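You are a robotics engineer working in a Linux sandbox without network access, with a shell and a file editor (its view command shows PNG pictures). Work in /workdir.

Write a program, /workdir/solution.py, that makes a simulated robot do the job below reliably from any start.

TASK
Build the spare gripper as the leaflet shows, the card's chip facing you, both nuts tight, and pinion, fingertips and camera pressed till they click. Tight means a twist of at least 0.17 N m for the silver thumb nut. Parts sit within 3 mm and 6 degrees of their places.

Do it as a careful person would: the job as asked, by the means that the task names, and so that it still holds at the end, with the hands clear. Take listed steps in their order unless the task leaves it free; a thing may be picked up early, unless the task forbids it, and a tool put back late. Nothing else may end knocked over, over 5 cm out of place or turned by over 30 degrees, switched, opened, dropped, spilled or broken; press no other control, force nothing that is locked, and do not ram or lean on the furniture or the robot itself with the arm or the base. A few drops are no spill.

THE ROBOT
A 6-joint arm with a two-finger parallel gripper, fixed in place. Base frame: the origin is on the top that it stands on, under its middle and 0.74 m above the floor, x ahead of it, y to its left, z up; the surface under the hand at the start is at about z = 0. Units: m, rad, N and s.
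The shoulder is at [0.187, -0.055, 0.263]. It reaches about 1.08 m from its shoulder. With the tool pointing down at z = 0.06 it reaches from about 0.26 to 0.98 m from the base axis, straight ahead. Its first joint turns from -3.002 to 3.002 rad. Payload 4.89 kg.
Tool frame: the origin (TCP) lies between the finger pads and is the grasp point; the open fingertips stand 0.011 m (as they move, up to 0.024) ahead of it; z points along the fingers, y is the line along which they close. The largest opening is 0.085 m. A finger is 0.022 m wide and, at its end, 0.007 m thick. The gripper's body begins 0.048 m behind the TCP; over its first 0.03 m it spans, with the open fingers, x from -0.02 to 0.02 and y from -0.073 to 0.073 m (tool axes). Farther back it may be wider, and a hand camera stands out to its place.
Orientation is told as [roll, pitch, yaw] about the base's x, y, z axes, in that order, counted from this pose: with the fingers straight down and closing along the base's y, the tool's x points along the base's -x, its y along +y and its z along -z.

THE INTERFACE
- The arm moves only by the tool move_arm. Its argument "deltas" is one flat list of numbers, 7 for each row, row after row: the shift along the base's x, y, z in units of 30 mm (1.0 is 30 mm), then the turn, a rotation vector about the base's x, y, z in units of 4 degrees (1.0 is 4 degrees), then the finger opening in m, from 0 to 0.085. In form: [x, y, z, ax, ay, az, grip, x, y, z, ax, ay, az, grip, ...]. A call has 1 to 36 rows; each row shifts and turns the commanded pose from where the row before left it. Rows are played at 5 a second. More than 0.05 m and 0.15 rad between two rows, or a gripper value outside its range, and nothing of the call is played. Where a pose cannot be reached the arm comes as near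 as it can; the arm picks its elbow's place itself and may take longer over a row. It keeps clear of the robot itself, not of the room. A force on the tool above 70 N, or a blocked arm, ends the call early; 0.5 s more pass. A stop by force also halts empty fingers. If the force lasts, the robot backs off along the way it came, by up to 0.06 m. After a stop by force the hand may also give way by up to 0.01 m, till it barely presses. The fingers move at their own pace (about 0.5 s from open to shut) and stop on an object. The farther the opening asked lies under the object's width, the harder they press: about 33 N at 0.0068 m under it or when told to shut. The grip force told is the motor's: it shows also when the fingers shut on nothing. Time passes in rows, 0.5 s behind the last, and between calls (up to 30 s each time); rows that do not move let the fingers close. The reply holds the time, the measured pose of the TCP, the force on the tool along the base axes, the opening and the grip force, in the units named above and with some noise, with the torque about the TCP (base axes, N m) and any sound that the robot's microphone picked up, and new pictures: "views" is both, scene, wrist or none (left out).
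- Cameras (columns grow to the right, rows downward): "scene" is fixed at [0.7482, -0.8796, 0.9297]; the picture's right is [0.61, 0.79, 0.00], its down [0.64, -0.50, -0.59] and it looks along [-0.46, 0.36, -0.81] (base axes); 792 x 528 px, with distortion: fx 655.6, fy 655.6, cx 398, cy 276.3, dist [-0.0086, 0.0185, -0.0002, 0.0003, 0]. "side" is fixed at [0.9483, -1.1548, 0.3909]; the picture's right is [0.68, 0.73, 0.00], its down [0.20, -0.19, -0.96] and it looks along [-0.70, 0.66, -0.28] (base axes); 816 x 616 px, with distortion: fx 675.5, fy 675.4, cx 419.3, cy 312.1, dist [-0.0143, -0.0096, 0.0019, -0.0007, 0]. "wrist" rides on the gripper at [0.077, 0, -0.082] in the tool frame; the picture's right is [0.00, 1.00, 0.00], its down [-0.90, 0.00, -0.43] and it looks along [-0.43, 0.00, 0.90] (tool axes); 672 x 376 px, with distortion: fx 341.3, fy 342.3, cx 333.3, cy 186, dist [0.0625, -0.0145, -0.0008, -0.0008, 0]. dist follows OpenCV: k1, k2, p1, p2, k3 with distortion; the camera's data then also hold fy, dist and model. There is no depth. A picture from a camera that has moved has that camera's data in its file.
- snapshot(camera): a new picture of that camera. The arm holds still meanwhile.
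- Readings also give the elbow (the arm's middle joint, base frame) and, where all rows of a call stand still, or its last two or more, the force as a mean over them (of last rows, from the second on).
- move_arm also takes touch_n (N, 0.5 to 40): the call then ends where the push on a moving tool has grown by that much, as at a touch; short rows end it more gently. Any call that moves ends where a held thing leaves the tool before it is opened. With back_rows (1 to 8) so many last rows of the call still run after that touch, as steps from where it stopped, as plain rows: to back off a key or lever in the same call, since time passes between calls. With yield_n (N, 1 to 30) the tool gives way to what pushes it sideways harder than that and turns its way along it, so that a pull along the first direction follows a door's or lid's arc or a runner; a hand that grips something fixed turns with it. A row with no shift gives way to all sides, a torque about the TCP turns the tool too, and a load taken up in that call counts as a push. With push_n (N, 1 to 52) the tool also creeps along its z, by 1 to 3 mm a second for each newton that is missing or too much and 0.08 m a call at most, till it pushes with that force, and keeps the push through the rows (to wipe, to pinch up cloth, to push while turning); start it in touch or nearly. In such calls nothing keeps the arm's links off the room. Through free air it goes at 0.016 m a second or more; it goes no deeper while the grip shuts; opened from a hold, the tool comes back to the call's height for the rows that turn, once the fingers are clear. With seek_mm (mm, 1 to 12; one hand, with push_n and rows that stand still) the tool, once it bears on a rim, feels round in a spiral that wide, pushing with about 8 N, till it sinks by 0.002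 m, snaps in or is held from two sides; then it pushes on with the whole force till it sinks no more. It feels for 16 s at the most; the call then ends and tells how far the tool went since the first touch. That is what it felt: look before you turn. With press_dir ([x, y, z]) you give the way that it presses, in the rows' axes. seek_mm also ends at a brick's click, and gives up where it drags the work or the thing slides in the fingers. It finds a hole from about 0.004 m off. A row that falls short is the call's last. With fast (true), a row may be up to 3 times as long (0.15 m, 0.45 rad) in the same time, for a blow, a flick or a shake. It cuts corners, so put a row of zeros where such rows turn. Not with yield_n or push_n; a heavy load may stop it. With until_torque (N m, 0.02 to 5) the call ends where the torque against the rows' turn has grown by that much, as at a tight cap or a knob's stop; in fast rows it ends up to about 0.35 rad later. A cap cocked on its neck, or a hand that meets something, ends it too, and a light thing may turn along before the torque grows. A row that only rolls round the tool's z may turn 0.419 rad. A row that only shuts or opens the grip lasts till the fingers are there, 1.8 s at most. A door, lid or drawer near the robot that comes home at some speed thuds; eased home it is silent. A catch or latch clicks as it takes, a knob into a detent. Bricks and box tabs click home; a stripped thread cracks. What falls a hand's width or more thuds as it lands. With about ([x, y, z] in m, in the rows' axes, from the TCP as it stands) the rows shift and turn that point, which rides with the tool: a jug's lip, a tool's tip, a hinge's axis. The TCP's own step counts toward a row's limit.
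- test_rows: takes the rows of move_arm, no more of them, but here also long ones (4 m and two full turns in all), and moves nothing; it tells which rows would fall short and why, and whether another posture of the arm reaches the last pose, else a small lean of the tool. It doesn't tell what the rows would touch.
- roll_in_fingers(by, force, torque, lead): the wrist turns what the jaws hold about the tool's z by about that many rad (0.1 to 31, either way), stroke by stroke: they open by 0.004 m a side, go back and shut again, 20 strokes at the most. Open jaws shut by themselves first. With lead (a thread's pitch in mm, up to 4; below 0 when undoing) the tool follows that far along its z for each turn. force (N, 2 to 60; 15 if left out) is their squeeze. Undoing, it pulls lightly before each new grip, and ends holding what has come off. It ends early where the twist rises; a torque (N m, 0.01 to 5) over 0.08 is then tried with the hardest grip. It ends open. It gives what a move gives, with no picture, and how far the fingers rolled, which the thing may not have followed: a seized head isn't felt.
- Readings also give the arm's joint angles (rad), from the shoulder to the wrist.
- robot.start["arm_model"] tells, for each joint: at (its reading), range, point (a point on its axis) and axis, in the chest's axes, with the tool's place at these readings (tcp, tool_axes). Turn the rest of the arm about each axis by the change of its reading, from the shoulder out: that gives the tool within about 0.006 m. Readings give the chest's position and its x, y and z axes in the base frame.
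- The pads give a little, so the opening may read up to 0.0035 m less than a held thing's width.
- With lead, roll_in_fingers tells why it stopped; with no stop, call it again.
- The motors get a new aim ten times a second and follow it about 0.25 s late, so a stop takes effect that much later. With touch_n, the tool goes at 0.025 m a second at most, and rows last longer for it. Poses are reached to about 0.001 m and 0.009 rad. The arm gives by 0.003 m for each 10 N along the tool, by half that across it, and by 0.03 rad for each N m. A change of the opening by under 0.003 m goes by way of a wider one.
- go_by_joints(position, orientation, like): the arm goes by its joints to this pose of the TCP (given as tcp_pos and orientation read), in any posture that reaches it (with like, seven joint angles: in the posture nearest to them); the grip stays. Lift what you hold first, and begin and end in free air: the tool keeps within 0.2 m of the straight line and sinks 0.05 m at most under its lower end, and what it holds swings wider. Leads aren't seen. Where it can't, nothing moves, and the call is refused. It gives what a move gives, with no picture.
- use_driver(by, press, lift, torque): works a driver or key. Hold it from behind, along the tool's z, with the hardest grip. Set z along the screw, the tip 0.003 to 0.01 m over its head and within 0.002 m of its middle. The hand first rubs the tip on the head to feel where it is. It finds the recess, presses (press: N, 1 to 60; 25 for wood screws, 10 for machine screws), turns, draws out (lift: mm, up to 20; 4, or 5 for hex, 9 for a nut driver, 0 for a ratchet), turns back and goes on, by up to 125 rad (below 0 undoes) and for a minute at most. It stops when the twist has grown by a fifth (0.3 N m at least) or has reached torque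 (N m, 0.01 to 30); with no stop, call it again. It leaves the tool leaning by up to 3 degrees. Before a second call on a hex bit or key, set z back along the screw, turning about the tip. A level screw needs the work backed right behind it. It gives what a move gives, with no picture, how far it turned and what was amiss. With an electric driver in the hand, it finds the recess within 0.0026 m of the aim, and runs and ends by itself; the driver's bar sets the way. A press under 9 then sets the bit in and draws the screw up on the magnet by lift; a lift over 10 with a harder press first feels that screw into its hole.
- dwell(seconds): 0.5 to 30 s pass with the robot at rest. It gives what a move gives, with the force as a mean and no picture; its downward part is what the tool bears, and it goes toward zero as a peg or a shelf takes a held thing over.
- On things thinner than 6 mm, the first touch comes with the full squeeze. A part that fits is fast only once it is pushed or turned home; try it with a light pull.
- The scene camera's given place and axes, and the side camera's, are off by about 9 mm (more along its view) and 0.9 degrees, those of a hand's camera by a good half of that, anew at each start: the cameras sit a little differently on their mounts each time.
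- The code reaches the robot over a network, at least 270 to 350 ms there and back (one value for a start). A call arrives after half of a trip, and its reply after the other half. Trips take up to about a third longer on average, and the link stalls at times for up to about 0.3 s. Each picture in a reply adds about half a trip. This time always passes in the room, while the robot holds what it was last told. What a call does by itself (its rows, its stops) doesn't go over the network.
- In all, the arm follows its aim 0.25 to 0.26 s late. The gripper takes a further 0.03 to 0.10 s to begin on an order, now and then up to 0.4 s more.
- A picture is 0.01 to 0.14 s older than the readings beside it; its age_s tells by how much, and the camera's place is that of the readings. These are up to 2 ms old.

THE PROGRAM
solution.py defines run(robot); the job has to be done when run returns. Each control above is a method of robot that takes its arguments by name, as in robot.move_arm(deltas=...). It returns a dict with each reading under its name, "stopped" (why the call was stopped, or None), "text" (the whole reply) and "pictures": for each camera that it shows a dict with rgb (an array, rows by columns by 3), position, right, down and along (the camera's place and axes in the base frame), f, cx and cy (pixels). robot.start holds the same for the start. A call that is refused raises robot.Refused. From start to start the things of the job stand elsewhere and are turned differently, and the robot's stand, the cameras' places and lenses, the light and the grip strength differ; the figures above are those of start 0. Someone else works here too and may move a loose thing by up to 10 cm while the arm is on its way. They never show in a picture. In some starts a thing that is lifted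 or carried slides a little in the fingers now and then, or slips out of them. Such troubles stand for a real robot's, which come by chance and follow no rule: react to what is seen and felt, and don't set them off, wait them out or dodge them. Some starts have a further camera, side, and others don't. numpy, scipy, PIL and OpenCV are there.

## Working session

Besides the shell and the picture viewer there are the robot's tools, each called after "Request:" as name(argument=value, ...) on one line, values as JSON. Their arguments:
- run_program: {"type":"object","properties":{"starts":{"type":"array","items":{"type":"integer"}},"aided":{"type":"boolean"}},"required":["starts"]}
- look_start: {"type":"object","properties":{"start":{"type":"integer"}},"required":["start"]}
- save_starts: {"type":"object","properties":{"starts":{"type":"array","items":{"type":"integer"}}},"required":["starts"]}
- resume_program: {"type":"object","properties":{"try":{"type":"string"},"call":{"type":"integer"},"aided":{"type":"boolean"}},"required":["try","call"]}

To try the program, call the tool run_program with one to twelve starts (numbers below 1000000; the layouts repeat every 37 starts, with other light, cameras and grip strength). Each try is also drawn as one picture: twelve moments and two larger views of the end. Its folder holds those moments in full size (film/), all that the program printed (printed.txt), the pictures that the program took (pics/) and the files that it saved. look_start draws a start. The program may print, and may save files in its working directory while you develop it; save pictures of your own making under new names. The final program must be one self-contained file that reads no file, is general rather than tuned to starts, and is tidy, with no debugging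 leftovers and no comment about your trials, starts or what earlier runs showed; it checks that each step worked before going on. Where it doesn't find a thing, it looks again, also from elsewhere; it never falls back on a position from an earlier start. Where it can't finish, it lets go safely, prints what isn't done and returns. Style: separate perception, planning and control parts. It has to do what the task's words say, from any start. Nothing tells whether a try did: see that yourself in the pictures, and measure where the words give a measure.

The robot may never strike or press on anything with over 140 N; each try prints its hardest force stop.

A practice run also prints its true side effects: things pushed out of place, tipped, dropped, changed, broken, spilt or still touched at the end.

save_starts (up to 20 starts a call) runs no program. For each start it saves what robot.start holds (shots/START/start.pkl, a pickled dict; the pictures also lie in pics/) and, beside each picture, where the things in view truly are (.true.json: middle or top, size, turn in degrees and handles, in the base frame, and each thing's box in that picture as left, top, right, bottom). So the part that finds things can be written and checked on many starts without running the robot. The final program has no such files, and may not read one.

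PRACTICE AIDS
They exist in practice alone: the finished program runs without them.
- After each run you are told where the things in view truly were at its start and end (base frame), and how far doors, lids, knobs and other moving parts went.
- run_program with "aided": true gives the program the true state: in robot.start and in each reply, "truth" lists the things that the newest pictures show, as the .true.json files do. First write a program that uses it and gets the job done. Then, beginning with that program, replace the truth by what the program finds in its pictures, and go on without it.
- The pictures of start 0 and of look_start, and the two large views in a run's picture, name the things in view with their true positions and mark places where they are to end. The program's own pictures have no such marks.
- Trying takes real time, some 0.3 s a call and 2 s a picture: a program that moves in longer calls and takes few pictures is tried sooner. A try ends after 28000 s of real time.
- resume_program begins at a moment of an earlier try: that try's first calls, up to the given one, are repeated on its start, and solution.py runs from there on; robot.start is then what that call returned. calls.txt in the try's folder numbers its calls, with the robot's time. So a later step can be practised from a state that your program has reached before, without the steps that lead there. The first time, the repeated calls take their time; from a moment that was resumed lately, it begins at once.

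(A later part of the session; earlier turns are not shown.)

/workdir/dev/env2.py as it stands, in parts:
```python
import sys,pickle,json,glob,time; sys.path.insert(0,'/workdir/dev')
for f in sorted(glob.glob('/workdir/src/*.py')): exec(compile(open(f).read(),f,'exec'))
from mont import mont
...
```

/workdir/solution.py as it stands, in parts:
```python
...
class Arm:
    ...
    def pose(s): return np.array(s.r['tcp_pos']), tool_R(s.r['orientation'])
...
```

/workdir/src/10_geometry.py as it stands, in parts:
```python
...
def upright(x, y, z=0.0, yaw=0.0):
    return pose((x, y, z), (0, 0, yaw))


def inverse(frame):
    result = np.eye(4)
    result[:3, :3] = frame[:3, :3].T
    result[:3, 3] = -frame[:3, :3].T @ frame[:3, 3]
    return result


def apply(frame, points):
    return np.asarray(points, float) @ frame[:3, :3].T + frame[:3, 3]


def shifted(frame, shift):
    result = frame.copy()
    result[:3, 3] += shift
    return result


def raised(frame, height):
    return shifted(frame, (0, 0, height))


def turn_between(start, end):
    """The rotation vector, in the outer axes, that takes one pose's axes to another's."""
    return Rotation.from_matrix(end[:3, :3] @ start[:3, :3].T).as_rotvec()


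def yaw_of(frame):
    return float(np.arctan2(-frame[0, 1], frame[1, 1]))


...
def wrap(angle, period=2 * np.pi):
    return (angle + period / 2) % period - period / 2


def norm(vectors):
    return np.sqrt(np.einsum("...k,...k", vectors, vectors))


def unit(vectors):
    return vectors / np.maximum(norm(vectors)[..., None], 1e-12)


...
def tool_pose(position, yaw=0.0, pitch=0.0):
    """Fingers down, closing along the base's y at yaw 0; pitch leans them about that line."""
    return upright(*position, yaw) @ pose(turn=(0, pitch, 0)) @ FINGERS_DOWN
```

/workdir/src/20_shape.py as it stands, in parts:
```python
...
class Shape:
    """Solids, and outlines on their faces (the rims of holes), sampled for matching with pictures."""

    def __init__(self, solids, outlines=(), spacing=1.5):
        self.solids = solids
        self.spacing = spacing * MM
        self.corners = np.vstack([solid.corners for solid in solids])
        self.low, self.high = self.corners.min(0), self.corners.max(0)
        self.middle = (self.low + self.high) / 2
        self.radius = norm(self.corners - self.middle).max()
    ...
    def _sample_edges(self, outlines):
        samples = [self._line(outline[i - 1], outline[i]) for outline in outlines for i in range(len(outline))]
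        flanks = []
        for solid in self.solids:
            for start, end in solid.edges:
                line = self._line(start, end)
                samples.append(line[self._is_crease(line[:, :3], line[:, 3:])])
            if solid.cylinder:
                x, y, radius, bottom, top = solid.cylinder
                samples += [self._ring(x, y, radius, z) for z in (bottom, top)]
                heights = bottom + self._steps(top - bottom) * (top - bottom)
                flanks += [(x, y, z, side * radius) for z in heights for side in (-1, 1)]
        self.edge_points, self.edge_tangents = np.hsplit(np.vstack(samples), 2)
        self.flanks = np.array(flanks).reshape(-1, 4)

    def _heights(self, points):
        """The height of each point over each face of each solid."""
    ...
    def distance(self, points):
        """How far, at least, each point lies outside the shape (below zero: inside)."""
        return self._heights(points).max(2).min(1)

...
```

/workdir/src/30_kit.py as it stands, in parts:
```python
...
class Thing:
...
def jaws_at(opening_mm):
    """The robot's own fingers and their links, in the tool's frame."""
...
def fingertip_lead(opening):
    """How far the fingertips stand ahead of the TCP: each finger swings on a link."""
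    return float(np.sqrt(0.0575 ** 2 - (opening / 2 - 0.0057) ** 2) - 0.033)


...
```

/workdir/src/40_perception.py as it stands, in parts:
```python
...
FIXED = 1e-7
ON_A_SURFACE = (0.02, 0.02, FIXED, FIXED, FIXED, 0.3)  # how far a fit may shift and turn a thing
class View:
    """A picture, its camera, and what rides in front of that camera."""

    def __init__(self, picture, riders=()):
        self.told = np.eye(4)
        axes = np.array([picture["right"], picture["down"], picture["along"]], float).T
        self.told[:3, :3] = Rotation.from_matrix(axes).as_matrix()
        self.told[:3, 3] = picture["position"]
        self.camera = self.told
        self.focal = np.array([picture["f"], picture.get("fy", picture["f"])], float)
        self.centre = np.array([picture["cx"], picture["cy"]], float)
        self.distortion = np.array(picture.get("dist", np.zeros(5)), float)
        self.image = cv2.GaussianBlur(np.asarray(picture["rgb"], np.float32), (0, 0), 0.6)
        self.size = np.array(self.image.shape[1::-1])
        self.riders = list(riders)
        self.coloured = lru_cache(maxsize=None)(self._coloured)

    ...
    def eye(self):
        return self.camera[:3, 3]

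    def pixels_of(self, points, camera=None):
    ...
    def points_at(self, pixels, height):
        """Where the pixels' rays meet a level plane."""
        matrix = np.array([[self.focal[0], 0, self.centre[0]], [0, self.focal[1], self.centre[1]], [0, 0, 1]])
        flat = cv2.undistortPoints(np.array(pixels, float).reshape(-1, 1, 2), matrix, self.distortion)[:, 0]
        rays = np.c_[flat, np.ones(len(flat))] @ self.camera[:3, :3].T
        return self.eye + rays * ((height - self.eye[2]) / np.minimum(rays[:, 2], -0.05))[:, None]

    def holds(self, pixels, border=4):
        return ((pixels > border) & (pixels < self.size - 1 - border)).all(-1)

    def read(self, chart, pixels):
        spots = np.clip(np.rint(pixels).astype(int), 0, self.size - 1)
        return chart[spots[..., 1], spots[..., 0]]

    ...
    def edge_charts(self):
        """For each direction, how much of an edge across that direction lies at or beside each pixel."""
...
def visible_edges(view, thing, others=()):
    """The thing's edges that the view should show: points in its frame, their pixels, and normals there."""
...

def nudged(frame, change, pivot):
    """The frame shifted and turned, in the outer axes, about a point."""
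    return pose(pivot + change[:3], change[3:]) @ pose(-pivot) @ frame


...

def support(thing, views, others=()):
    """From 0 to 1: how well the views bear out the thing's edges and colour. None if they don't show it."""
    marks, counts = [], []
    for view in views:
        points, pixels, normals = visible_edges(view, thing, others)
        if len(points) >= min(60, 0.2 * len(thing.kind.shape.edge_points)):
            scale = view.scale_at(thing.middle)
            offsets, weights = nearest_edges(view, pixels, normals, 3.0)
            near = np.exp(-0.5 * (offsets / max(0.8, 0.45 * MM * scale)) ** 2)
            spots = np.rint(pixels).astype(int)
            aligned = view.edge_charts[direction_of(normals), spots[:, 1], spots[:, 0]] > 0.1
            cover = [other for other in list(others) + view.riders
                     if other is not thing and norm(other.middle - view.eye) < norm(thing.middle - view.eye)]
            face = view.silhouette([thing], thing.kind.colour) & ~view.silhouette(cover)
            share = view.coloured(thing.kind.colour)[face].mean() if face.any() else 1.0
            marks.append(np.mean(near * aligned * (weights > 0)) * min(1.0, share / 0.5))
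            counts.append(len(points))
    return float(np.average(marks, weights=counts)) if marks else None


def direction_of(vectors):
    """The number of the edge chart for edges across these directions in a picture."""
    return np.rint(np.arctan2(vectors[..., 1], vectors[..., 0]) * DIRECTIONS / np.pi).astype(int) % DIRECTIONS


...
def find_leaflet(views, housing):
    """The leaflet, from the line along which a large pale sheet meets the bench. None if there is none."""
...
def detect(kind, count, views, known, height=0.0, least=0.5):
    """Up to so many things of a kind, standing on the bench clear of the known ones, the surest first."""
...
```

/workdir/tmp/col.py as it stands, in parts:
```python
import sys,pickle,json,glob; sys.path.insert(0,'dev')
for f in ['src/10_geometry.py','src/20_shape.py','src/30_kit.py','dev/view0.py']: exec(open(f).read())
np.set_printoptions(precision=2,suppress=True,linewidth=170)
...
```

```bash
cd /workdir
python3 - <<'E'
s=open('src/40_perception.py').read()
a=s.index('def nudged('); b=s.index('def support(')
s=s[:a]+'''def common_shift(view, pixels, normals, reach):
    """Like nearest_edges, for edges that may all be far off by the same shift."""
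    steps = np.arange(-reach, reach + 1)
    shifts = np.stack(np.meshgrid(steps, steps), -1).reshape(-1, 2)
    few = slice(None, None, 1 + len(pixels) // 250)
    spots = np.clip(np.rint(pixels[few]).astype(int) + shifts[:, None], 0, view.size - 1)
    marks = view.edge_charts[direction_of(normals[few]), spots[..., 1], spots[..., 0]].mean(1)
    best = shifts[np.argmax(marks * (1 - 0.15 * norm(shifts) / reach))]
    return normals @ best, np.ones(len(pixels))


def edge_equations(view, thing, others, pivot, reach):
    """How far the thing's edges lie from the picture's, and how that goes with its pose and the camera's."""
    points, pixels, normals = visible_edges(view, thing, others)
    if len(points) < 8:
        return np.zeros((0, 12)), np.zeros(0), np.zeros(0)
    offsets, weights = (nearest_edges if reach < 10 else common_shift)(view, pixels, normals, reach)
    placed = apply(thing.frame, points)
    changes = [pose(change[:3], change[3:]) for change in np.eye(6) * 1e-5]
    moved = [view.pixels_of(apply(pivot @ change @ inverse(pivot), placed)) for change in changes]
    moved += [view.pixels_of(placed, view.camera @ change) for change in changes]
    return ((np.array(moved) - pixels) * normals).sum(2).T / 1e-5, offsets, weights


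def fit(thing, views, others=(), freedom=ON_A_SURFACE, pivot=None, reaches=(4, 3, 2, 1.5), camera_freedom=None):
    """The thing moved onto the views' edges, as far as it is free to shift and turn along the pivot's axes.

    With camera_freedom, the place of the views' camera on its mount is corrected as well.
    """
    stiffness = (0.4 / np.r_[freedom, camera_freedom or (FIXED,) * 6]) ** 2
    pivot = pose(thing.middle) if pivot is None else pivot
    others = [other for other in others if other is not thing]
    total = np.zeros(12)
    for reach in reaches:
        equations = [edge_equations(view, thing, others, pivot, reach) for view in views]
        slopes, offsets, weights = map(np.concatenate, zip(*equations))
        step = np.zeros(12)
        for spread in reach * np.array([1, 0.5, 0.3, 0.2, 0.2, 0.2]):
            trust = weights ** 2 / (1 + ((offsets - slopes @ step) / spread) ** 2)
            step = np.linalg.solve(slopes.T @ (slopes * trust[:, None]) + np.diag(stiffness),
                                   slopes.T @ (trust * offsets) - stiffness * total)
        total += step
        moved = pivot @ pose(step[:3], step[3:6])
        thing, pivot = Thing(thing.kind, moved @ inverse(pivot) @ thing.frame), moved
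        for view in views if camera_freedom else ():
            view.camera = view.camera @ pose(step[6:9], step[9:])
    return thing


'''+s[b:]
s=s.replace('''    def __init__(self, picture, riders=()):''','''    def __init__(self, picture, riders=(), correction=np.eye(4)):''').replace("self.camera = self.told\n","self.camera = self.told @ correction\n")
s+='''def detect_in_holder(holder, views, known):
    """The card and the bracket, where they stand in the holder."""
    found = []
    for kind, place in ((CARD, -35 * MM), (BRACKET, 40 * MM)):
        guesses = [Thing(kind, holder.frame @ upright(place, 0, 8 * MM, yaw))
                   for yaw in np.arange(0, kind.period - 0.1, np.pi)]
        fitted = [fit(guess, views, known) for guess in guesses]
        best = max(fitted, key=lambda thing: support(thing, views, known) or 0.0)
        if (support(best, views, known) or 0.0) > 0.4:
            found.append(best)
    return found


'''
open('src/40_perception.py','w').write(s)
E
cat > src/50_planning.py <<'E'
# ======================================================================================
# Planning: the leaflet's steps, the grips, and poses that keep hand and arm clear
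# ======================================================================================

@dataclass
class Step:
    name: str
    kind: Kind
    onto: str  # the step whose part carries this one
    place: tuple  # x, y, z (mm) and yaw (degrees) in that part's frame
    depth: float  # how far (mm) the part goes down its pin or into its socket
    fixing: str = "sits"

    def goal(self, carrier):
        return carrier.frame @ upright(*np.array(self.place[:3]) * MM, self.place[3] * DEG)


STEPS = [
    Step("motor", MOTOR, "housing", (0, 0, 34, 0), 10),
    Step("pinion", PINION, "housing", (0, 0, 63.5, 0), 7.5, "clicks"),
    Step("left spacer", SPACER, "housing", (0, -30, 62, 0), 31),
    Step("right spacer", SPACER, "housing", (0, 30, 62, 0), 31),
    Step("back roller", ROLLER, "housing", (-32, -35, 62, 0), 10),
    Step("front roller", ROLLER, "housing", (32, 35, 62, 0), 10),
    Step("left end stop", STOP, "housing", (0, -87, 62, 0), 10),
    Step("right end stop", STOP, "housing", (0, 87, 62, 0), 10),
    Step("front rack", RACK, "housing", (5.5, -9.9, 62, 90), 12),
    Step("back rack", RACK, "housing", (-5.5, 9.9, 62, -90), 12),
    Step("cover", COVER, "housing", (0, 0, 74, 90), 19),
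    Step("left nut", NUT, "housing", (0, -30, 82, 0), 11, "screws"),
    Step("right nut", NUT, "housing", (0, 30, 82, 0), 11, "screws"),
    Step("bracket", BRACKET, "housing", (56.2, 0, 34, 90), 18),
    Step("card", CARD, "housing", (-54, 0, 34, 90), 15),
    Step("left finger", FINGER, "front rack", (-51.9, 5.5, 15, 0), 16),
    Step("right finger", FINGER, "back rack", (-51.9, 5.5, 15, 0), 16),
    Step("left fingertip", TIP, "left finger", (6.95, 0, 60, 0), 13, "clicks"),
    Step("right fingertip", TIP, "right finger", (6.95, 0, 60, 0), 13, "clicks"),
    Step("camera", CAMERA, "bracket", (0, 0, 64, 0), 9, "clicks"),
]


@dataclass(eq=False)
class Grip:
    width: float
    tool: np.ndarray  # in the part's frame


def grips_from_above(width, reach, x=0.0, y=0.0, yaw=0.0):
    """Fingertips down to this height on the part, closing along its y turned by yaw; the hand either way round."""
    height = reach * MM + fingertip_lead(width * MM)
    return [Grip(width * MM, tool_pose((x * MM, y * MM, height), (yaw + flip) * DEG)) for flip in (0, 180)]


GRIPS = {
    MOTOR: grips_from_above(25, 13)[:1],
    PINION: grips_from_above(23.5, 1.5)[:1],
    SPACER: grips_from_above(14, 5)[:1],
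    ROLLER: grips_from_above(16, 1.5)[:1],
    STOP: grips_from_above(14, 5)[:1],
    RACK: grips_from_above(35, 5.5, x=-60),
    COVER: grips_from_above(56, 1.5)[:1],
    NUT: grips_from_above(24, 6)[:1],
    BRACKET: grips_from_above(8, 65)[:1],
    CARD: grips_from_above(2, 33),
    FINGER: grips_from_above(20, 38, x=3),
    TIP: grips_from_above(16, 6, yaw=90)[:1] + grips_from_above(22, 6)[:1],
    CAMERA: grips_from_above(24, 10)[:1],
}
RELEASE_GAP = 2.5 * MM


class ArmModel:
    """The arm's joints, from the model that the robot gives."""

    def __init__(self, start):
        model = start["arm_model"]
        real = [i for i, axis in enumerate(model["axis"]) if any(axis)]
        self.real = real
        self.rest = np.array(model["at"])[real]
        self.limits = np.array(model["range"])[real]
        self.points = np.array(model["point"])[real] + start["chest position"]
        self.axes = unit(np.array(model["axis"])[real])
        self.tool = pose(np.add(model["tcp"], start["chest position"]))
        self.tool[:3, :3] = Rotation.from_matrix(np.array(model["tool_axes"]).T).as_matrix()

    def joints_at(self, angles):
        """Points on the joints' axes, those axes, and the tool's pose."""
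        moved, points, axes = np.eye(4), [], []
        for point, axis, change in zip(self.points, self.axes, angles - self.rest):
            points.append(apply(moved, point))
            axes.append(moved[:3, :3] @ axis)
            moved = moved @ pose(point, axis * change) @ pose(-point)
        return np.array(points), np.array(axes), moved @ self.tool

    def solve(self, tool):
        """The joint angles for a tool pose, in the posture of the start. None if it is out of reach."""
        bearings = [np.arctan2(*(frame[:2, 3] - self.points[0, :2])[::-1]) for frame in (self.tool, tool)]
        angles = self.rest.copy()
        angles[0] += wrap(bearings[1] - bearings[0])
        angles[-1] += wrap(bearings[1] - bearings[0] - yaw_of(tool) + yaw_of(self.tool))
        for _ in range(30):
            points, axes, reached = self.joints_at(angles)
            error = np.r_[tool[:3, 3] - reached[:3, 3], turn_between(reached, tool)]
            if norm(error) < 1e-4:
                angles[-1] = wrap(angles[-1])
                inside = (angles > self.limits[:, 0] + 0.08) & (angles < self.limits[:, 1] - 0.08)
                return angles if inside.all() else None
            step = np.linalg.lstsq(np.c_[np.cross(axes, reached[:3, 3] - points), axes].T, error, rcond=None)[0]
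            angles += step / max(1.0, abs(step).max() / 0.4)
        return None

    def room(self, angles, things):
        """The gap between the things and the arm's links from the elbow to the flange."""
        joints = self.joints_at(angles)[0][2:]
        spine = np.vstack([np.linspace(start - 0.02 * unit(end - start), end, 20)
                           for start, end in zip(joints, joints[1:])])
        return min([thing.distance(spine).min() - 0.045 for thing in things], default=1.0)


def hand_at(tool, opening):
    return [Thing(jaws_at(round(opening / MM)), tool), Thing(PALM, tool)]


def room_between(movers, things, enough=0.02):
    """The smallest gap between two groups of things, as far as it is under what is enough."""
    least = enough
    for pair in itertools.product(movers, things):
        for one, other in (pair, pair[::-1]):
            shape = other.kind.shape
            points = apply(inverse(other.frame) @ one.frame, one.kind.shape.surface_points)
            near = ((points > shape.low - least) & (points < shape.high + least)).all(1)
            if near.any():
                least = min(least, float(shape.distance(points[near]).min()))
    return least


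def symmetries(kind):
    return [upright(0, 0, 0, yaw) for yaw in np.arange(0, 2 * np.pi - 0.01, kind.period or 15 * DEG)]


@dataclass
class Stance:
    """The hand at a part, before it closes or after it has opened."""
    part: Thing
    grip: Grip
    opening: float
    merit: float

    @property
    def tool(self):
        return self.part.frame @ self.grip.tool


def stances(model, part, grip, gaps, things, wanted_room):
    """The ways to put the hand round a part with this grip, the roomiest first."""
    found = []
    for turn in symmetries(part.kind):
        turned = Thing(part.kind, part.frame @ turn)
        tool = turned.frame @ grip.tool
        angles = model.solve(tool)
        if angles is None or model.room(angles, things) < 5 * MM:
            continue
        for gap in gaps:
            opening = grip.width + 2 * gap
            room = min(room_between(hand_at(raised(tool, lift), opening), things, wanted_room) for lift in (0, 0.04))
            if room > 0.3 * MM:
                merit = min(room, gap + 2 * MM) / wanted_room - 0.02 * abs(angles[-1])
                found.append(Stance(turned, grip, opening, merit))
    return sorted(found, key=lambda stance: -stance.merit)


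def transfers(model, parts, goal, things):
    """Pairs of stances that take one of the parts to the goal, the best first."""
    pairs = []
    for grip in GRIPS[goal.kind]:
        puts = stances(model, goal, grip, [RELEASE_GAP], [thing for thing in things if thing not in parts], 4 * MM)
        for part in parts if puts else ():
            others = [thing for thing in things if thing is not part]
            picks = stances(model, part, grip, [6 * MM, 3.5 * MM], others, 8 * MM)
            pairs += [(part, pick, puts[0]) for pick in picks]
    return sorted(pairs, key=lambda pair: -pair[1].merit - pair[2].merit)


def viewpoint(mount, target, distance, yaw, pitch):
    """The tool pose at which the wrist camera looks at a point from this far."""
    tool = tool_pose((0, 0, 0), yaw, pitch)
    return shifted(tool, target - apply(tool @ mount, (0, 0, distance)))


def course(start, end, spin, longest=0.04, softly=True):
    """The poses of a straight move that turns by spin about the vertical, with short steps at its ends."""
    rest = turn_between(start, upright(0, 0, 0, -spin) @ end)
    length = max(norm(end[:3, 3] - start[:3, 3]), 0.3 * (abs(spin) + norm(rest)), 1e-6)
    poses, done = [], 0.0
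    while done < length:
        done += min(longest, 0.35 * done + 1.5 * MM, 0.5 * (length - done) + (0.4 if softly else 4) * MM)
        share = min(1.0, done / length)
        frame = upright(0, 0, 0, share * spin) @ pose(turn=share * rest) @ start
        frame[:3, 3] = start[:3, 3] + share * (end[:3, 3] - start[:3, 3])
        poses.append(frame)
    return poses


E
python3 - <<'E'
s=open('src/20_shape.py').read()
s=s.replace('''        self.flanks = np.array(flanks).reshape(-1, 4)
''','''        self.flanks = np.array(flanks).reshape(-1, 4)
        self.surface_points = np.vstack([self.corners, self.edge_points, self.flanks[::4, :3]])
''')
open('src/20_shape.py','w').write(s)
E
cat > src/60_arm.py <<'E'
# ======================================================================================
# Control: the arm
# ======================================================================================

GIVE = np.array([0.15, 0.15, 0.3]) * MM  # how far each newton bends the downward tool aside


class Arm:
    """Moves the arm by rows, and keeps track of the pose that those rows have commanded."""

    def __init__(self, robot):
        self.robot = robot
        self.reply = robot.start
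        self.model = ArmModel(robot.start)
        self.aim = self.tool
        self.doubt = 1.0
        self.grip = min(0.085, self.opening)
        self.sounds = []

    @property
    def tool(self):
        turn = Rotation.from_euler("xyz", self.reply["orientation"]).as_rotvec()
        return pose(self.reply["tcp_pos"], turn) @ FINGERS_DOWN

    @property
    def opening(self):
        return self.reply["opening"]

    @property
    def force(self):
        return np.array(self.reply.get("mean force", self.reply["force"]))

    def _note(self, reply):
        self.reply = reply
        self.sounds += [line[6:].strip() for line in reply["text"].splitlines() if line.startswith("heard:")]
        trace_reply(reply)  # DEV

    def _rows(self, poses):
        return [[*(end[:3, 3] - start[:3, 3]) / 0.03, *turn_between(start, end) / (4 * DEG), self.grip]
                for start, end in zip([self.aim] + poses, poses)]

    def _track(self):
        """Brings the aim toward what the readings tell of it; they lie about half a millimetre apart."""
        load = self.force if norm(self.force) > 2.5 else np.zeros(3)
        error = self.tool[:3, 3] - GIVE * load - self.aim[:3, 3]
        gain = 1.0 if norm(error) > 3 * MM else self.doubt / (self.doubt + 1)
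        self.doubt = min(1.0, self.doubt * (1 - gain) + 0.15) if gain < 1 else 1.0
        self.aim = shifted(self.aim, gain * error)
        if norm(turn_between(self.aim, self.tool)) > 0.015:
            self.aim[:3, :3] = self.tool[:3, :3]

    def play(self, poses, still=0, picture=False, **options):
        """Runs through the poses, then stands for some rows. True if nothing stopped the arm."""
        poses = list(poses)
        poses += [poses[-1] if poses else self.aim] * still
        while poses:
            batch, poses = poses[:36], poses[36:]
            if picture and not poses:
                options["views"] = "wrist"
            deltas = [float(number) for row in self._rows(batch) for number in row]
            self._note(self.robot.move_arm(deltas=deltas, **options))
            self.aim = batch[-1]
            if self.reply["stopped"] or "push_n" in options:
                self.doubt = 1e3
                break
        self._track()
        return not self.reply["stopped"]

    def spin_to(self, target):
        """The turn about the vertical that takes the hand to the target within the wrist's range."""
        direct = wrap(yaw_of(target) - yaw_of(self.aim))
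        angles = self.model.solve(target) if norm(turn_between(self.aim, target)) + norm(
            target[:2, 3] - self.aim[:2, 3]) > 0.05 else None
        if angles is None:
            return direct
        change = angles - np.array(self.reply["joint angles"])[self.model.real]
        return direct + 2 * np.pi * round((change[0] - change[-1] - direct) / (2 * np.pi))

    def can_reach(self, *targets):
        """Asks the robot whether it could go through these poses."""
        spin, start = self.spin_to(targets[0]), self.aim
        turns = [upright(0, 0, 0, share * spin) @ start for share in (0.25, 0.5, 0.75)]
        for share, frame in zip((0.25, 0.5, 0.75), turns):
            frame[:3, 3] = start[:3, 3] + share * (targets[0][:3, 3] - start[:3, 3])
        deltas = [float(number) for row in self._rows(turns + list(targets)) for number in row]
        return "fall short" not in self.robot.test_rows(deltas=deltas)["text"]

    def move(self, target, **options):
        longest = 5 * MM if "touch_n" in options else 0.04
        return self.play(course(self.aim, target, self.spin_to(target), longest), **options)

    def travel(self, target, height, **options):
        """Up to a height, across, and down to the target."""
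        height = max(height, target[2, 3])
        up = raised(self.aim, max(0.0, height - self.aim[2, 3]))
        over = raised(target, height - target[2, 3])
        poses = course(self.aim, up, 0, softly=False) + course(up, over, self.spin_to(target))
        if height - target[2, 3] > MM:
            poses += course(over, target, 0)
        return self.play(poses, **options)

    def settle(self, target, point=(0, 0, 0), within=0.35 * MM, tries=4):
        """Small moves till a point that rides with the tool is where the target would have it, sideways."""
        for _ in range(tries):
            error = apply(target, point) - apply(self.tool, point)
            if norm(error[:2]) < within and abs(error[2]) < 0.7 * MM:
                break
            self.play([shifted(self.aim, 0.75 * error)])

    def set_grip(self, opening, **options):
        self.grip = float(np.clip(opening, 0.0, 0.085))
        self.play([], still=3, **options)

    def push(self, force, rows=5, **options):
        """Pushes along the fingers. Returns how far the tool went."""
        before = self.tool[2, 3]
        self.play([], still=rows, push_n=force, **options)
        return before - self.tool[2, 3]

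    def ease(self):
        """Takes the load off the tool without moving what it holds."""
        self.play([], still=3)
        for _ in range(4):
            if norm(self.force) < 1.8:
                break
            self.play([shifted(self.aim, 0.9 * GIVE * self.force)], still=3)

    def twist(self, angle, **options):
        self._note(self.robot.roll_in_fingers(by=angle, **options))
        self.grip = min(0.085, self.opening)
        self.doubt = 1e3
        self._track()

    def picture(self):
        """The wrist camera's picture of this moment."""
        pictures = self.reply.get("pictures") or {}
        if "wrist" not in pictures:
            self.play([], still=1, picture=True)
        return self.reply["pictures"]["wrist"]


E
cat > src/70_job.py <<'E'
# ======================================================================================
# Control: the job
# ======================================================================================

class Trouble(Exception):
    """A step can't be finished."""


LOOSE = {COVER: 1, HOLDER: 1, FINGER: 2, MOTOR: 1, PINION: 1, SPACER: 2, STOP: 2, CAMERA: 1, TIP: 2, RACK: 2,
         NUT: 2, ROLLER: 2}
LEAN = 25.5 * DEG  # with the tool leaning so, the wrist camera looks straight down
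CAMERA_PLAY = (0.006,) * 3 + (0.01,) * 3


class Builder:
    def __init__(self, robot):
        self.arm = Arm(robot)
        self.scene = View(robot.start["pictures"]["scene"])
        self.mount = inverse(self.arm.tool) @ View(robot.start["pictures"]["wrist"]).told
        self.correction = np.eye(4)
        self.mounted = {}
        self.loose = []
        self.scenery = []

    @property
    def things(self):
        return list(self.mounted.values()) + self.loose + self.scenery

    @property
    def ceiling(self):
        """The height above which nothing stands on the bench, the leaflet aside."""
        return max(apply(thing.frame, thing.kind.shape.corners)[:, 2].max()
                   for thing in list(self.mounted.values()) + self.loose)

    def look(self):
        picture = self.arm.picture()
        return View(picture, hand_at(self.arm.tool, self.arm.opening)[:1], self.correction)

    def look_at(self, target, distance, choices, height):
        """A view of a point, with the first of these yaws and leans that the arm can take. None if there is none."""
        for yaw, lean in choices:
            tool = viewpoint(self.mount, np.array(target), distance, yaw, lean)
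            if self.arm.model.solve(tool) is not None and self.arm.can_reach(tool):
                self.arm.travel(tool, height, still=1, picture=True)
                return self.look()
        return None

    def look_down_on(self, x, y, distance=0.34, height=0.24):
        choices = [(yaw * DEG, lean) for lean in (LEAN, LEAN / 2, 0) for yaw in (0, -180, -90)]
        return self.look_at((x, y, 0), distance, choices, height)

    # ---- finding the work

    def find_housing(self):
        """Finds the housing and, from views all round it, how the wrist camera really sits."""
        self.arm.grip = 0.085
        middle = self.scene.points_at(self.scene.centre, 0.0)[0]
        for shift in ((0, 0), (0, 0.25), (0, -0.25), (0.2, 0), (-0.15, 0)):
            view = self.look_down_on(*middle[:2] + shift, distance=0.46, height=0.34)
            found = detect(HOUSING, 1, [view], [], least=0.3) if view else []
            if found:
                break
        else:
            raise Trouble("the housing is not to be seen")
        views = [view]
        housing = fit(found[0], views, camera_freedom=CAMERA_PLAY, reaches=(6, 4, 3, 2))
        for yaw in (0, -60, -120, -180, -240):
            view = self.look_at(apply(housing.frame, (0, 0, 0.055)), 0.215, [(yaw * DEG, 0)], 0.0)
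            if view:
                view.camera = view.told @ inverse(views[0].told) @ views[0].camera
                views.append(view)
                housing = fit(housing, views, camera_freedom=CAMERA_PLAY, reaches=(25, 6, 3, 2))
        either = [fit(Thing(HOUSING, housing.frame @ upright(0, 0, 0, yaw)), views, reaches=(2,)) for yaw in (0, np.pi)]
        housing = max(either, key=lambda thing: support(thing, views))
        housing = fit(housing, views, camera_freedom=CAMERA_PLAY, reaches=(3, 2, 1.5, 1.5))
        trace("housing", housing.frame[:3, 3] / MM, yaw_of(housing.frame) / MM, [support(housing, [v]) for v in views])  # DEV
        for view in views: keep("housing", view, [housing])  # DEV
        if support(housing, views) < 0.5:
            raise Trouble("the views of the housing don't agree")
        self.correction = inverse(views[0].told) @ views[0].camera
        self.mounted["housing"] = housing

    def survey(self):
        """Finds the leaflet and the loose parts."""
        housing = self.mounted["housing"]
        x, y = housing.frame[:2, 3]
        views = [self.look_down_on(x - 0.17, y - 0.03, distance=0.5, height=0.34)]
        for ahead, aside in ((-0.08, -0.28), (0.13, -0.33), (0.13, -0.11), (0.13, 0.11), (0.13, 0.33), (-0.04, 0.2)):
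            views.append(self.look_down_on(x + ahead, y + aside))
        views = [view for view in views if view]
        leaflet = find_leaflet(views, housing)
        self.scenery = [leaflet] if leaflet else []
        for kind, count in LOOSE.items():
            self.loose += detect(kind, count, views, self.things)
            if kind is HOLDER and self.loose[-1].kind is HOLDER:
                self.loose += detect_in_holder(self.loose[-1], views, self.things)
        trace("survey", [(t.kind.name[:4], round(support(t, views, self.things) or 0, 2)) for t in self.loose + self.scenery])  # DEV
        for view in views: keep("survey", view, self.things)  # DEV

    # ---- one step

    def carrying_height(self, hang):
        return self.ceiling + hang + 0.025

    def fetch(self, step):
        """Picks up a part for the step. Returns it as it lies in the tool's frame, and the stance to put it with."""
        arm = self.arm
        goal = Thing(step.kind, step.goal(self.mounted[step.onto]))
        parts = [thing for thing in self.loose if thing.kind is step.kind]
        for part, pick, put in transfers(arm.model, parts, goal, self.things):
            height = self.carrying_height(0.025)
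            above = raised(pick.tool, max(0.05, height - pick.tool[2, 3]))
            if arm.can_reach(above, pick.tool):
                break
        else:
            raise Trouble("no grip")
        trace(step.name, "pick yaw", yaw_of(pick.tool) / DEG, "merit", pick.merit, "put yaw", yaw_of(put.tool) / DEG, put.merit)  # DEV
        arm.grip = pick.opening
        arm.travel(above, height, still=1, picture=True)
        view = self.look()
        others = [thing for thing in self.things if thing is not part]
        seen = fit(pick.part, [view], others)
        trace("  seen", (seen.middle - part.middle) / MM, support(seen, [view], others))  # DEV
        keep("seen", view, [seen])  # DEV
        tool = seen.frame @ pick.grip.tool
        arm.move(raised(tool, seen.kind.shape.high[2] - pick.grip.tool[2, 3] + 0.028), touch_n=8)
        arm.move(tool, touch_n=6)
        arm.settle(tool, within=0.7 * MM)
        view = self.look()
        near = fit(seen, [view], others)
        trace("  near", (near.middle - seen.middle) / MM, support(near, [view], others), "tool", (arm.tool - tool)[:3, 3] / MM)  # DEV
        keep("near", view, [near])  # DEV
        arm.set_grip(0.0)
        held = gripped(Thing(seen.kind, inverse(arm.tool) @ seen.frame), pick.grip)
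        trace("  closed", arm.opening / MM, arm.force)  # DEV
        self.loose.remove(part)
        return held, put

    def check_hold(self, held, view):
        placed = Thing(held.kind, self.arm.tool @ held.frame)
        pivot = self.arm.tool @ pose((0, 0, 0.018))
        seen = fit(placed, [view], freedom=(3 * MM, 0.3 * MM, 3 * MM, 0.003, 0.05, 0.005), pivot=pivot)
        change = inverse(pivot) @ seen.frame @ inverse(placed.frame) @ pivot
        trace("  hold", change[:3, 3] / MM, Rotation.from_matrix(change[:3, :3]).as_rotvec() / MM, support(placed, [view]), support(seen, [view]), self.arm.opening / MM)  # DEV
        keep("hold", view, [placed])  # DEV
        return Thing(held.kind, inverse(self.arm.tool) @ seen.frame)

    def put(self, step, held, stance):
        arm = self.arm
        hang = apply(held.frame, held.kind.shape.corners)[:, 2].max()
        height = self.carrying_height(hang)
        arm.move(raised(arm.aim, height - arm.aim[2, 3]), still=1, picture=True)  # DEV
        self.check_hold(held, self.look())  # DEV
        goal = stance.part.frame
        arm.travel(raised(stance.tool, height - stance.tool[2, 3]), height, still=1, picture=True)
        self.check_hold(held, self.look())
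        seat = stance.tool.copy()
        seat[:3, 3] += goal[:3, 3] - (seat @ held.frame)[:3, 3]
        foot = held.frame[:3, 3]
        mouth = raised(seat, step.depth * MM)
        arm.move(raised(mouth, 2.5 * MM), touch_n=5)
        arm.settle(raised(mouth, 2.5 * MM), foot)

        def gap():
            return apply(arm.tool, foot) - goal[:3, 3]

        trace("  lined up", gap() / MM)  # DEV
        arm.sounds.clear()
        arm.play([raised(arm.aim, -drop) for drop in np.arange(2, step.depth + 5, 2) * MM], touch_n=4)
        trace("  touch", gap() / MM, arm.force, arm.sounds)  # DEV
        if step.fixing == "screws":
            raise Trouble("stop here")
        arm.push(8)
        trace("  push", gap() / MM, arm.force, arm.sounds)  # DEV
        if gap()[2] > 1.5 * MM:
            arm.push(10, seek_mm=3)
            trace("  seek", gap() / MM, arm.force, arm.sounds, arm.reply["stopped"])  # DEV
        arm.ease()
        trace("  eased", gap() / MM, arm.force)  # DEV
        arm.set_grip(stance.opening)
        arm.move(raised(arm.aim, 0.06), still=1, picture=True)
        view = self.look()
        seen = fit(stance.part, [view], self.things, freedom=(MM, MM, MM, 0.01, 0.01, 0.03))
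        trace("  placed", (seen.frame - goal)[:3, 3] / MM, turn_between(goal, seen.frame) / MM, support(seen, [view], self.things), arm.sounds)  # DEV
        keep("placed", view, [seen], self.things)  # DEV
        self.mounted[step.name] = seen if step.kind in (RACK, FINGER, BRACKET) else stance.part

    def build(self):
        if not self.mounted:  # DEV
            self.find_housing()
            self.survey()
        for step in STEPS:
            if step.name in self.mounted: continue  # DEV
            checkpoint(self, step.name)  # DEV
            self.put(step, *self.fetch(step))


def gripped(part, grip):
    """Where a part lies in the tool's frame once the pads have centred it and turned it flat between them."""
    frame = inverse(grip.tool)
    centre = grip.tool[:3, 3]
    frame[[0, 2], 3] += apply(part.frame, centre)[[0, 2]]
    return Thing(part.kind, frame)


def run(robot):
    builder = Builder(robot)
    try:
        builder.build()
    except Trouble as trouble:
        print("Not done:", trouble)
E
cat > dev/devtail.py <<'E'


# ---- development harness
import pickle as _pickle, time as _time, base64 as _b64, traceback as _tb
_KEPT=[]; _LINES=[]; _CALLS=[0]; _T0=_time.time(); _SHOW=[]
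KINDS={k.name:k for k in (HOUSING,HOLDER,MOTOR,PINION,SPACER,ROLLER,STOP,RACK,COVER,NUT,BRACKET,CARD,FINGER,TIP,CAMERA,LEAFLET)}
def _fmt(x):
    if isinstance(x,(float,np.floating)): return f"{x:.2f}"
    if isinstance(x,(list,tuple,np.ndarray)): return "["+" ".join(_fmt(v) if not isinstance(v,(float,np.floating)) or abs(v)<1 else f"{v:.1f}" for v in x)+"]"
    return str(x)
def trace(*a): _LINES.append(f"{_CALLS[0]:4d} "+" ".join(_fmt(x) for x in a))
_PLAIN=('time','tcp_pos','orientation','force','moment','opening','finger_force','joint angles','elbow','chest position','chest axes','mean force','joints allow','stopped in row')
_REPLIES=[]
def trace_reply(r):
    _REPLIES.append((_CALLS[0],{k:v for k,v in r.items() if k not in('pictures',)}))
    ex=[l[:230] for l in r['text'].split('\n') if not l.startswith(_PLAIN) or (l.startswith('stopped in row') and 'as much as was asked' not in l)]
    if ex: trace("     >",*ex)
def _pack(t): return (t.kind.name,t.frame,getattr(t.kind,'opening',None))
def keep(tag,view,things,others=()):
    _KEPT.append(dict(tag=tag,call=getattr(view,'call',_CALLS[0]),picture=view.picture,camera=view.camera,rider=getattr(view,'hand',None),things=[_pack(t) for t in things],others=[_pack(t) for t in others]))
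_view_init=View.__init__
def _init(self,picture,riders=(),*a,**k):
    _view_init(self,picture,riders,*a,**k); self.call=_CALLS[0]
    self.picture=dict(picture,rgb=cv2.imencode('.png',picture['rgb'])[1].tobytes())
    self.hand=(riders[0].frame,_REPLIES[-1][1]['opening']) if len(riders) else None
View.__init__=_init
_STATES={}
def _state(v):
    if isinstance(v,Thing): return ('thing',v.kind.name,v.frame.tolist())
    if isinstance(v,np.ndarray): return ('array',v.tolist())
    if isinstance(v,dict): return ('dict',{k:_state(x) for k,x in v.items()})
    if isinstance(v,list): return ('list',[_state(x) for x in v])
    return ('plain',v)
def _unstate(s):
    if s[0]=='thing': return Thing(KINDS[s[1]],np.array(s[2]))
    if s[0]=='array': return np.array(s[1])
    if s[0]=='dict': return {k:_unstate(x) for k,x in s[1].items()}
    if s[0]=='list': return [_unstate(x) for x in s[1]]
    return s[1]
def checkpoint(b,name):
    _STATES[name]=dict(call=_CALLS[0],builder={k:_state(v) for k,v in vars(b).items() if k not in('arm','scene')},arm={k:_state(getattr(b.arm,k)) for k in('aim','doubt','grip')},start=_START[0])
class _Counting:
    def __init__(s,robot): s._r=robot; s.start=robot.start; s.Refused=robot.Refused
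    def __getattr__(s,n):
        f=getattr(s._r,n)
        def g(**k):
            _CALLS[0]+=1; return f(**k)
        return g
_START=[None]; _run=run; _RESUME=None; _EXPERIMENT=None
def run(robot):
    robot=_Counting(robot)
    try:
        if _RESUME:
            _CALLS[0]=_RESUME['call']; _START[0]=_RESUME['start']
            init=Builder.__init__
            def resumed(b,robot):
                robot.start=dict(robot.start,**_RESUME['start']); b.arm=Arm(robot)
                for k,v in _RESUME['builder'].items(): setattr(b,k,_unstate(v))
                for k,v in _RESUME['arm'].items(): setattr(b.arm,k,_unstate(v))
            Builder.__init__=resumed
        else: _START[0]={k:robot.start[k] for k in('arm_model','chest position')}
        if _EXPERIMENT: _EXPERIMENT(Builder(robot))
        else: _run(robot)
    except Exception:
        trace(_tb.format_exc()); print(_tb.format_exc()[-600:])
    finally:
        trace('real time',_time.time()-_T0,'cpu',_time.process_time())
        open('trace.txt','w').write("\n".join(_LINES)+"\n")
        _pickle.dump(dict(kept=_KEPT,states=_STATES,replies=_REPLIES),open('dev.pkl','wb'))
E
cat > dev/build.py <<'E'
"""build.py final | dev [run_dir step_name] [-x experiment.py]"""
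import sys,glob,pickle,re
a=sys.argv[1:]
src=''.join(open(f).read() for f in sorted(glob.glob('/workdir/src/*.py')))
if a[0]=='final':
    src=''.join(l for l in src.splitlines(True) if not l.rstrip().endswith('# DEV'))
else:
    src+=open('/workdir/dev/devtail.py').read()
    if '-x' in a:
        i=a.index('-x'); src+=open(a[i+1]).read()+'\n_EXPERIMENT=experiment\n'; a=a[:i]
    if len(a)>1:
        st=pickle.load(open(a[1]+'/dev.pkl','rb'))['states'][a[2]]; src+=f'\n_RESUME={st!r}\n'; print('resume at call',st['call'])
compile(src,'solution.py','exec'); open('/workdir/solution.py','w').write(src)
E
python3 dev/build.py dev; wc solution.py
```

```text
 1357  7466 63707 solution.py
```

Request:
run_program(starts=[0])

```text
start 0: the program ran to its end; ended at 298 s after 92 calls; force stops 0; side effects: none; picture: runs/013_start0/film.png
truly, at the start (base frame, m): gear motor middle [0.4, -0.624, 0.019], turned 101.0 degrees; teal cover plate middle [0.326, -0.708, 0.004], turned 76.0 degrees; blue spacer middle [0.398, -0.806, 0.006], turned 69.0 degrees; steel roller middle [0.398, -0.729, 0.005], turned 72.0 degrees; red end stop middle [0.342, -0.256, 0.007], turned 122.0 degrees; toothed rack middle [0.244, -0.773, 0.016], turned 92.0 degrees; orange finger middle [0.234, -0.367, 0.037], turned 110.0 degrees; blue spacer middle [0.327, -0.914, 0.006], turned 125.0 degrees; steel roller middle [0.213, -0.923, 0.005], turned 83.0 degrees; red end stop middle [0.468, -0.097, 0.007], turned 65.0 degrees; toothed rack middle [0.184, -0.716, 0.016], turned 92.0 degrees; orange finger middle [0.221, -0.27, 0.037], turned 55.0 degrees; green circuit card middle [0.162, -0.387, 0.031], turned 94.0 degrees; camera bracket middle [0.156, -0.312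, 0.045], turned 94.0 degrees; brass pinion middle [0.457, -0.709, 0.005], turned 104.0 degrees; rubber fingertip middle [0.405, -0.306, 0.012], turned 91.0 degrees
truly, at the end (base frame, m): gear motor middle [0.27, -0.49, 0.053], turned 100.0 degrees; teal cover plate middle [0.326, -0.708, 0.004], turned 76.0 degrees; blue spacer middle [0.27, -0.52, 0.068], turned 69.0 degrees; steel roller middle [0.398, -0.729, 0.005], turned 72.0 degrees; red end stop middle [0.342, -0.256, 0.007], turned 122.0 degrees; toothed rack middle [0.244, -0.773, 0.016], turned 92.0 degrees; orange finger middle [0.234, -0.367, 0.037], turned 110.0 degrees; blue spacer middle [0.327, -0.914, 0.006], turned 125.0 degrees; steel roller middle [0.213, -0.923, 0.005], turned 83.0 degrees; red end stop middle [0.468, -0.097, 0.007], turned 65.0 degrees; toothed rack middle [0.184, -0.716, 0.016], turned 92.0 degrees; orange finger middle [0.221, -0.27, 0.037], turned 55.0 degrees; green circuit card middle [0.162, -0.387, 0.031], turned 94.0 degrees; camera bracket middle [0.156, -0.312, 0.045], turned 94.0 degrees; brass pinion middle [0.27, -0.49, 0.068], turned 104.0 degrees; rubber fingertip middle [0.405, -0.306, 0.012], turned 91.0 degrees
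Not done: no grip
```

```bash
cd /workdir && ls && wc -l src/*.py dev/*.py && cat runs/013_start0/trace.txt | tail -80
```

```text
dev
pics
runs
shots
solution.py
src
start0
tmp
   89 src/10_geometry.py
  131 src/20_shape.py
  144 src/30_kit.py
  369 src/40_perception.py
  203 src/50_planning.py
  141 src/60_arm.py
  211 src/70_job.py
   40 dev/base.py
   13 dev/build.py
   69 dev/devtail.py
    5 dev/env.py
   27 dev/env2.py
   22 dev/ex1.py
   33 dev/ex2.py
   34 dev/ex3.py
    8 dev/ex4.py
   18 dev/ex5.py
    9 dev/ex6.py
    7 dev/ex7.py
   16 dev/ex8.py
   39 dev/fitdims.py
   13 dev/geo.py
    9 dev/mont.py
  137 dev/shape_dev.py
   10 dev/util.py
   82 dev/view0.py
 1879 total
  12 housing [270.2 -490.1 0.00] 1.90 [0.82 0.80 0.77 0.79 0.79 0.77]
  29 survey [[cove 0.85] [hold 0.76] [card 0.47] [brac 0.71] [fing 0.88] [fing 0.79] [moto 0.72] [pini 0.77] [spac 0.94] [spac 0.91] [end  0.94] [end  0.91] [came 0.74] [fing 0.89] [fing 0.76] [rack 0.83] [rack 0.82] [thum 0.78] [thum 0.73] [roll 0.83] [roll 0.74] [leaf 0.40]]
  30 motor pick yaw -74.80 merit 1.00 put yaw -74.89 1.00
  31   seen [0.09 0.02 -0.00] 0.72
  36   near [0.22 -0.20 0.00] 0.83 tool [0.64 0.02 0.40]
  37   closed 24.80 [-0.22 0.59 1.6]
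  38   hold [-1.4 0.37 1.3] [0.18 10.4 0.02] 0.60 0.83 24.80
  39   hold [-0.03 0.46 0.12] [1.4 4.4 0.03] 0.71 0.79 24.80
  41   lined up [-0.08 -0.30 12.3]
  42   touch [-0.58 0.10 0.00] [1.0 -0.40 0.50] []
  43   push [-0.58 -0.00 0.00] [-0.13 1.5 6.5] []
  46   eased [-0.48 -0.10 0.00] [0.02 0.13 0.17]
  48   placed [-0.18 -0.24 0.38] [-1.4 -7.3 -0.00] 0.70 []
  49 pinion pick yaw -74.93 merit 1.00 put yaw -74.89 0.94
  50   seen [-0.33 0.80 -0.00] 0.64
  55   near [-0.08 0.47 -0.00] 0.47 tool [-0.13 0.30 -0.18]
  56   closed 23.30 [-0.12 -0.13 0.03]
  57   hold [-0.17 0.33 0.71] [-0.06 -11.7 -0.03] 0.42 0.50 23.30
  58   hold [-0.07 0.43 0.42] [-0.20 -12.8 -0.04] 0.46 0.55 23.30
  63   lined up [0.48 0.30 10.2]
  64      > heard: snap
  64   touch [0.18 0.30 0.20] [0.60 -0.30 0.40] [snap]
  65   push [0.28 0.10 0.10] [-0.67 1.6 6.9] [snap]
  68   eased [-0.25 0.76 0.00] [0.60 -0.76 0.49]
  70   placed [-0.77 0.65 -0.02] [1.5 -4.4 -0.04] 0.59 [snap]
  71 left spacer pick yaw -74.96 merit 1.00 put yaw -74.89 0.45
  72   seen [0.03 -0.02 -0.00] 0.91
  76   near [0.01 0.13 0.00] 0.90 tool [-0.04 -0.13 -0.09]
  77   closed 13.90 [0.04 -0.02 -0.25]
  78   hold [-0.26 0.29 0.05] [0.10 -31.7 0.02] 0.68 0.85 13.90
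  79   hold [-0.51 0.18 0.46] [0.07 -27.6 0.01] 0.74 0.84 13.90
  84   lined up [0.18 0.70 33.0]
  85   touch [-0.52 0.20 -0.00] [0.00 0.50 0.20] []
  86   push [-0.42 -0.30 -0.00] [-0.54 2.2 7.8] []
  90   eased [-0.12 0.00 -0.10] [-0.29 0.20 0.21]
  92   placed [0.08 0.35 0.87] [-8.2 4.2 -0.03] 0.86 []
  92 real time 188.66 cpu 55.76
```

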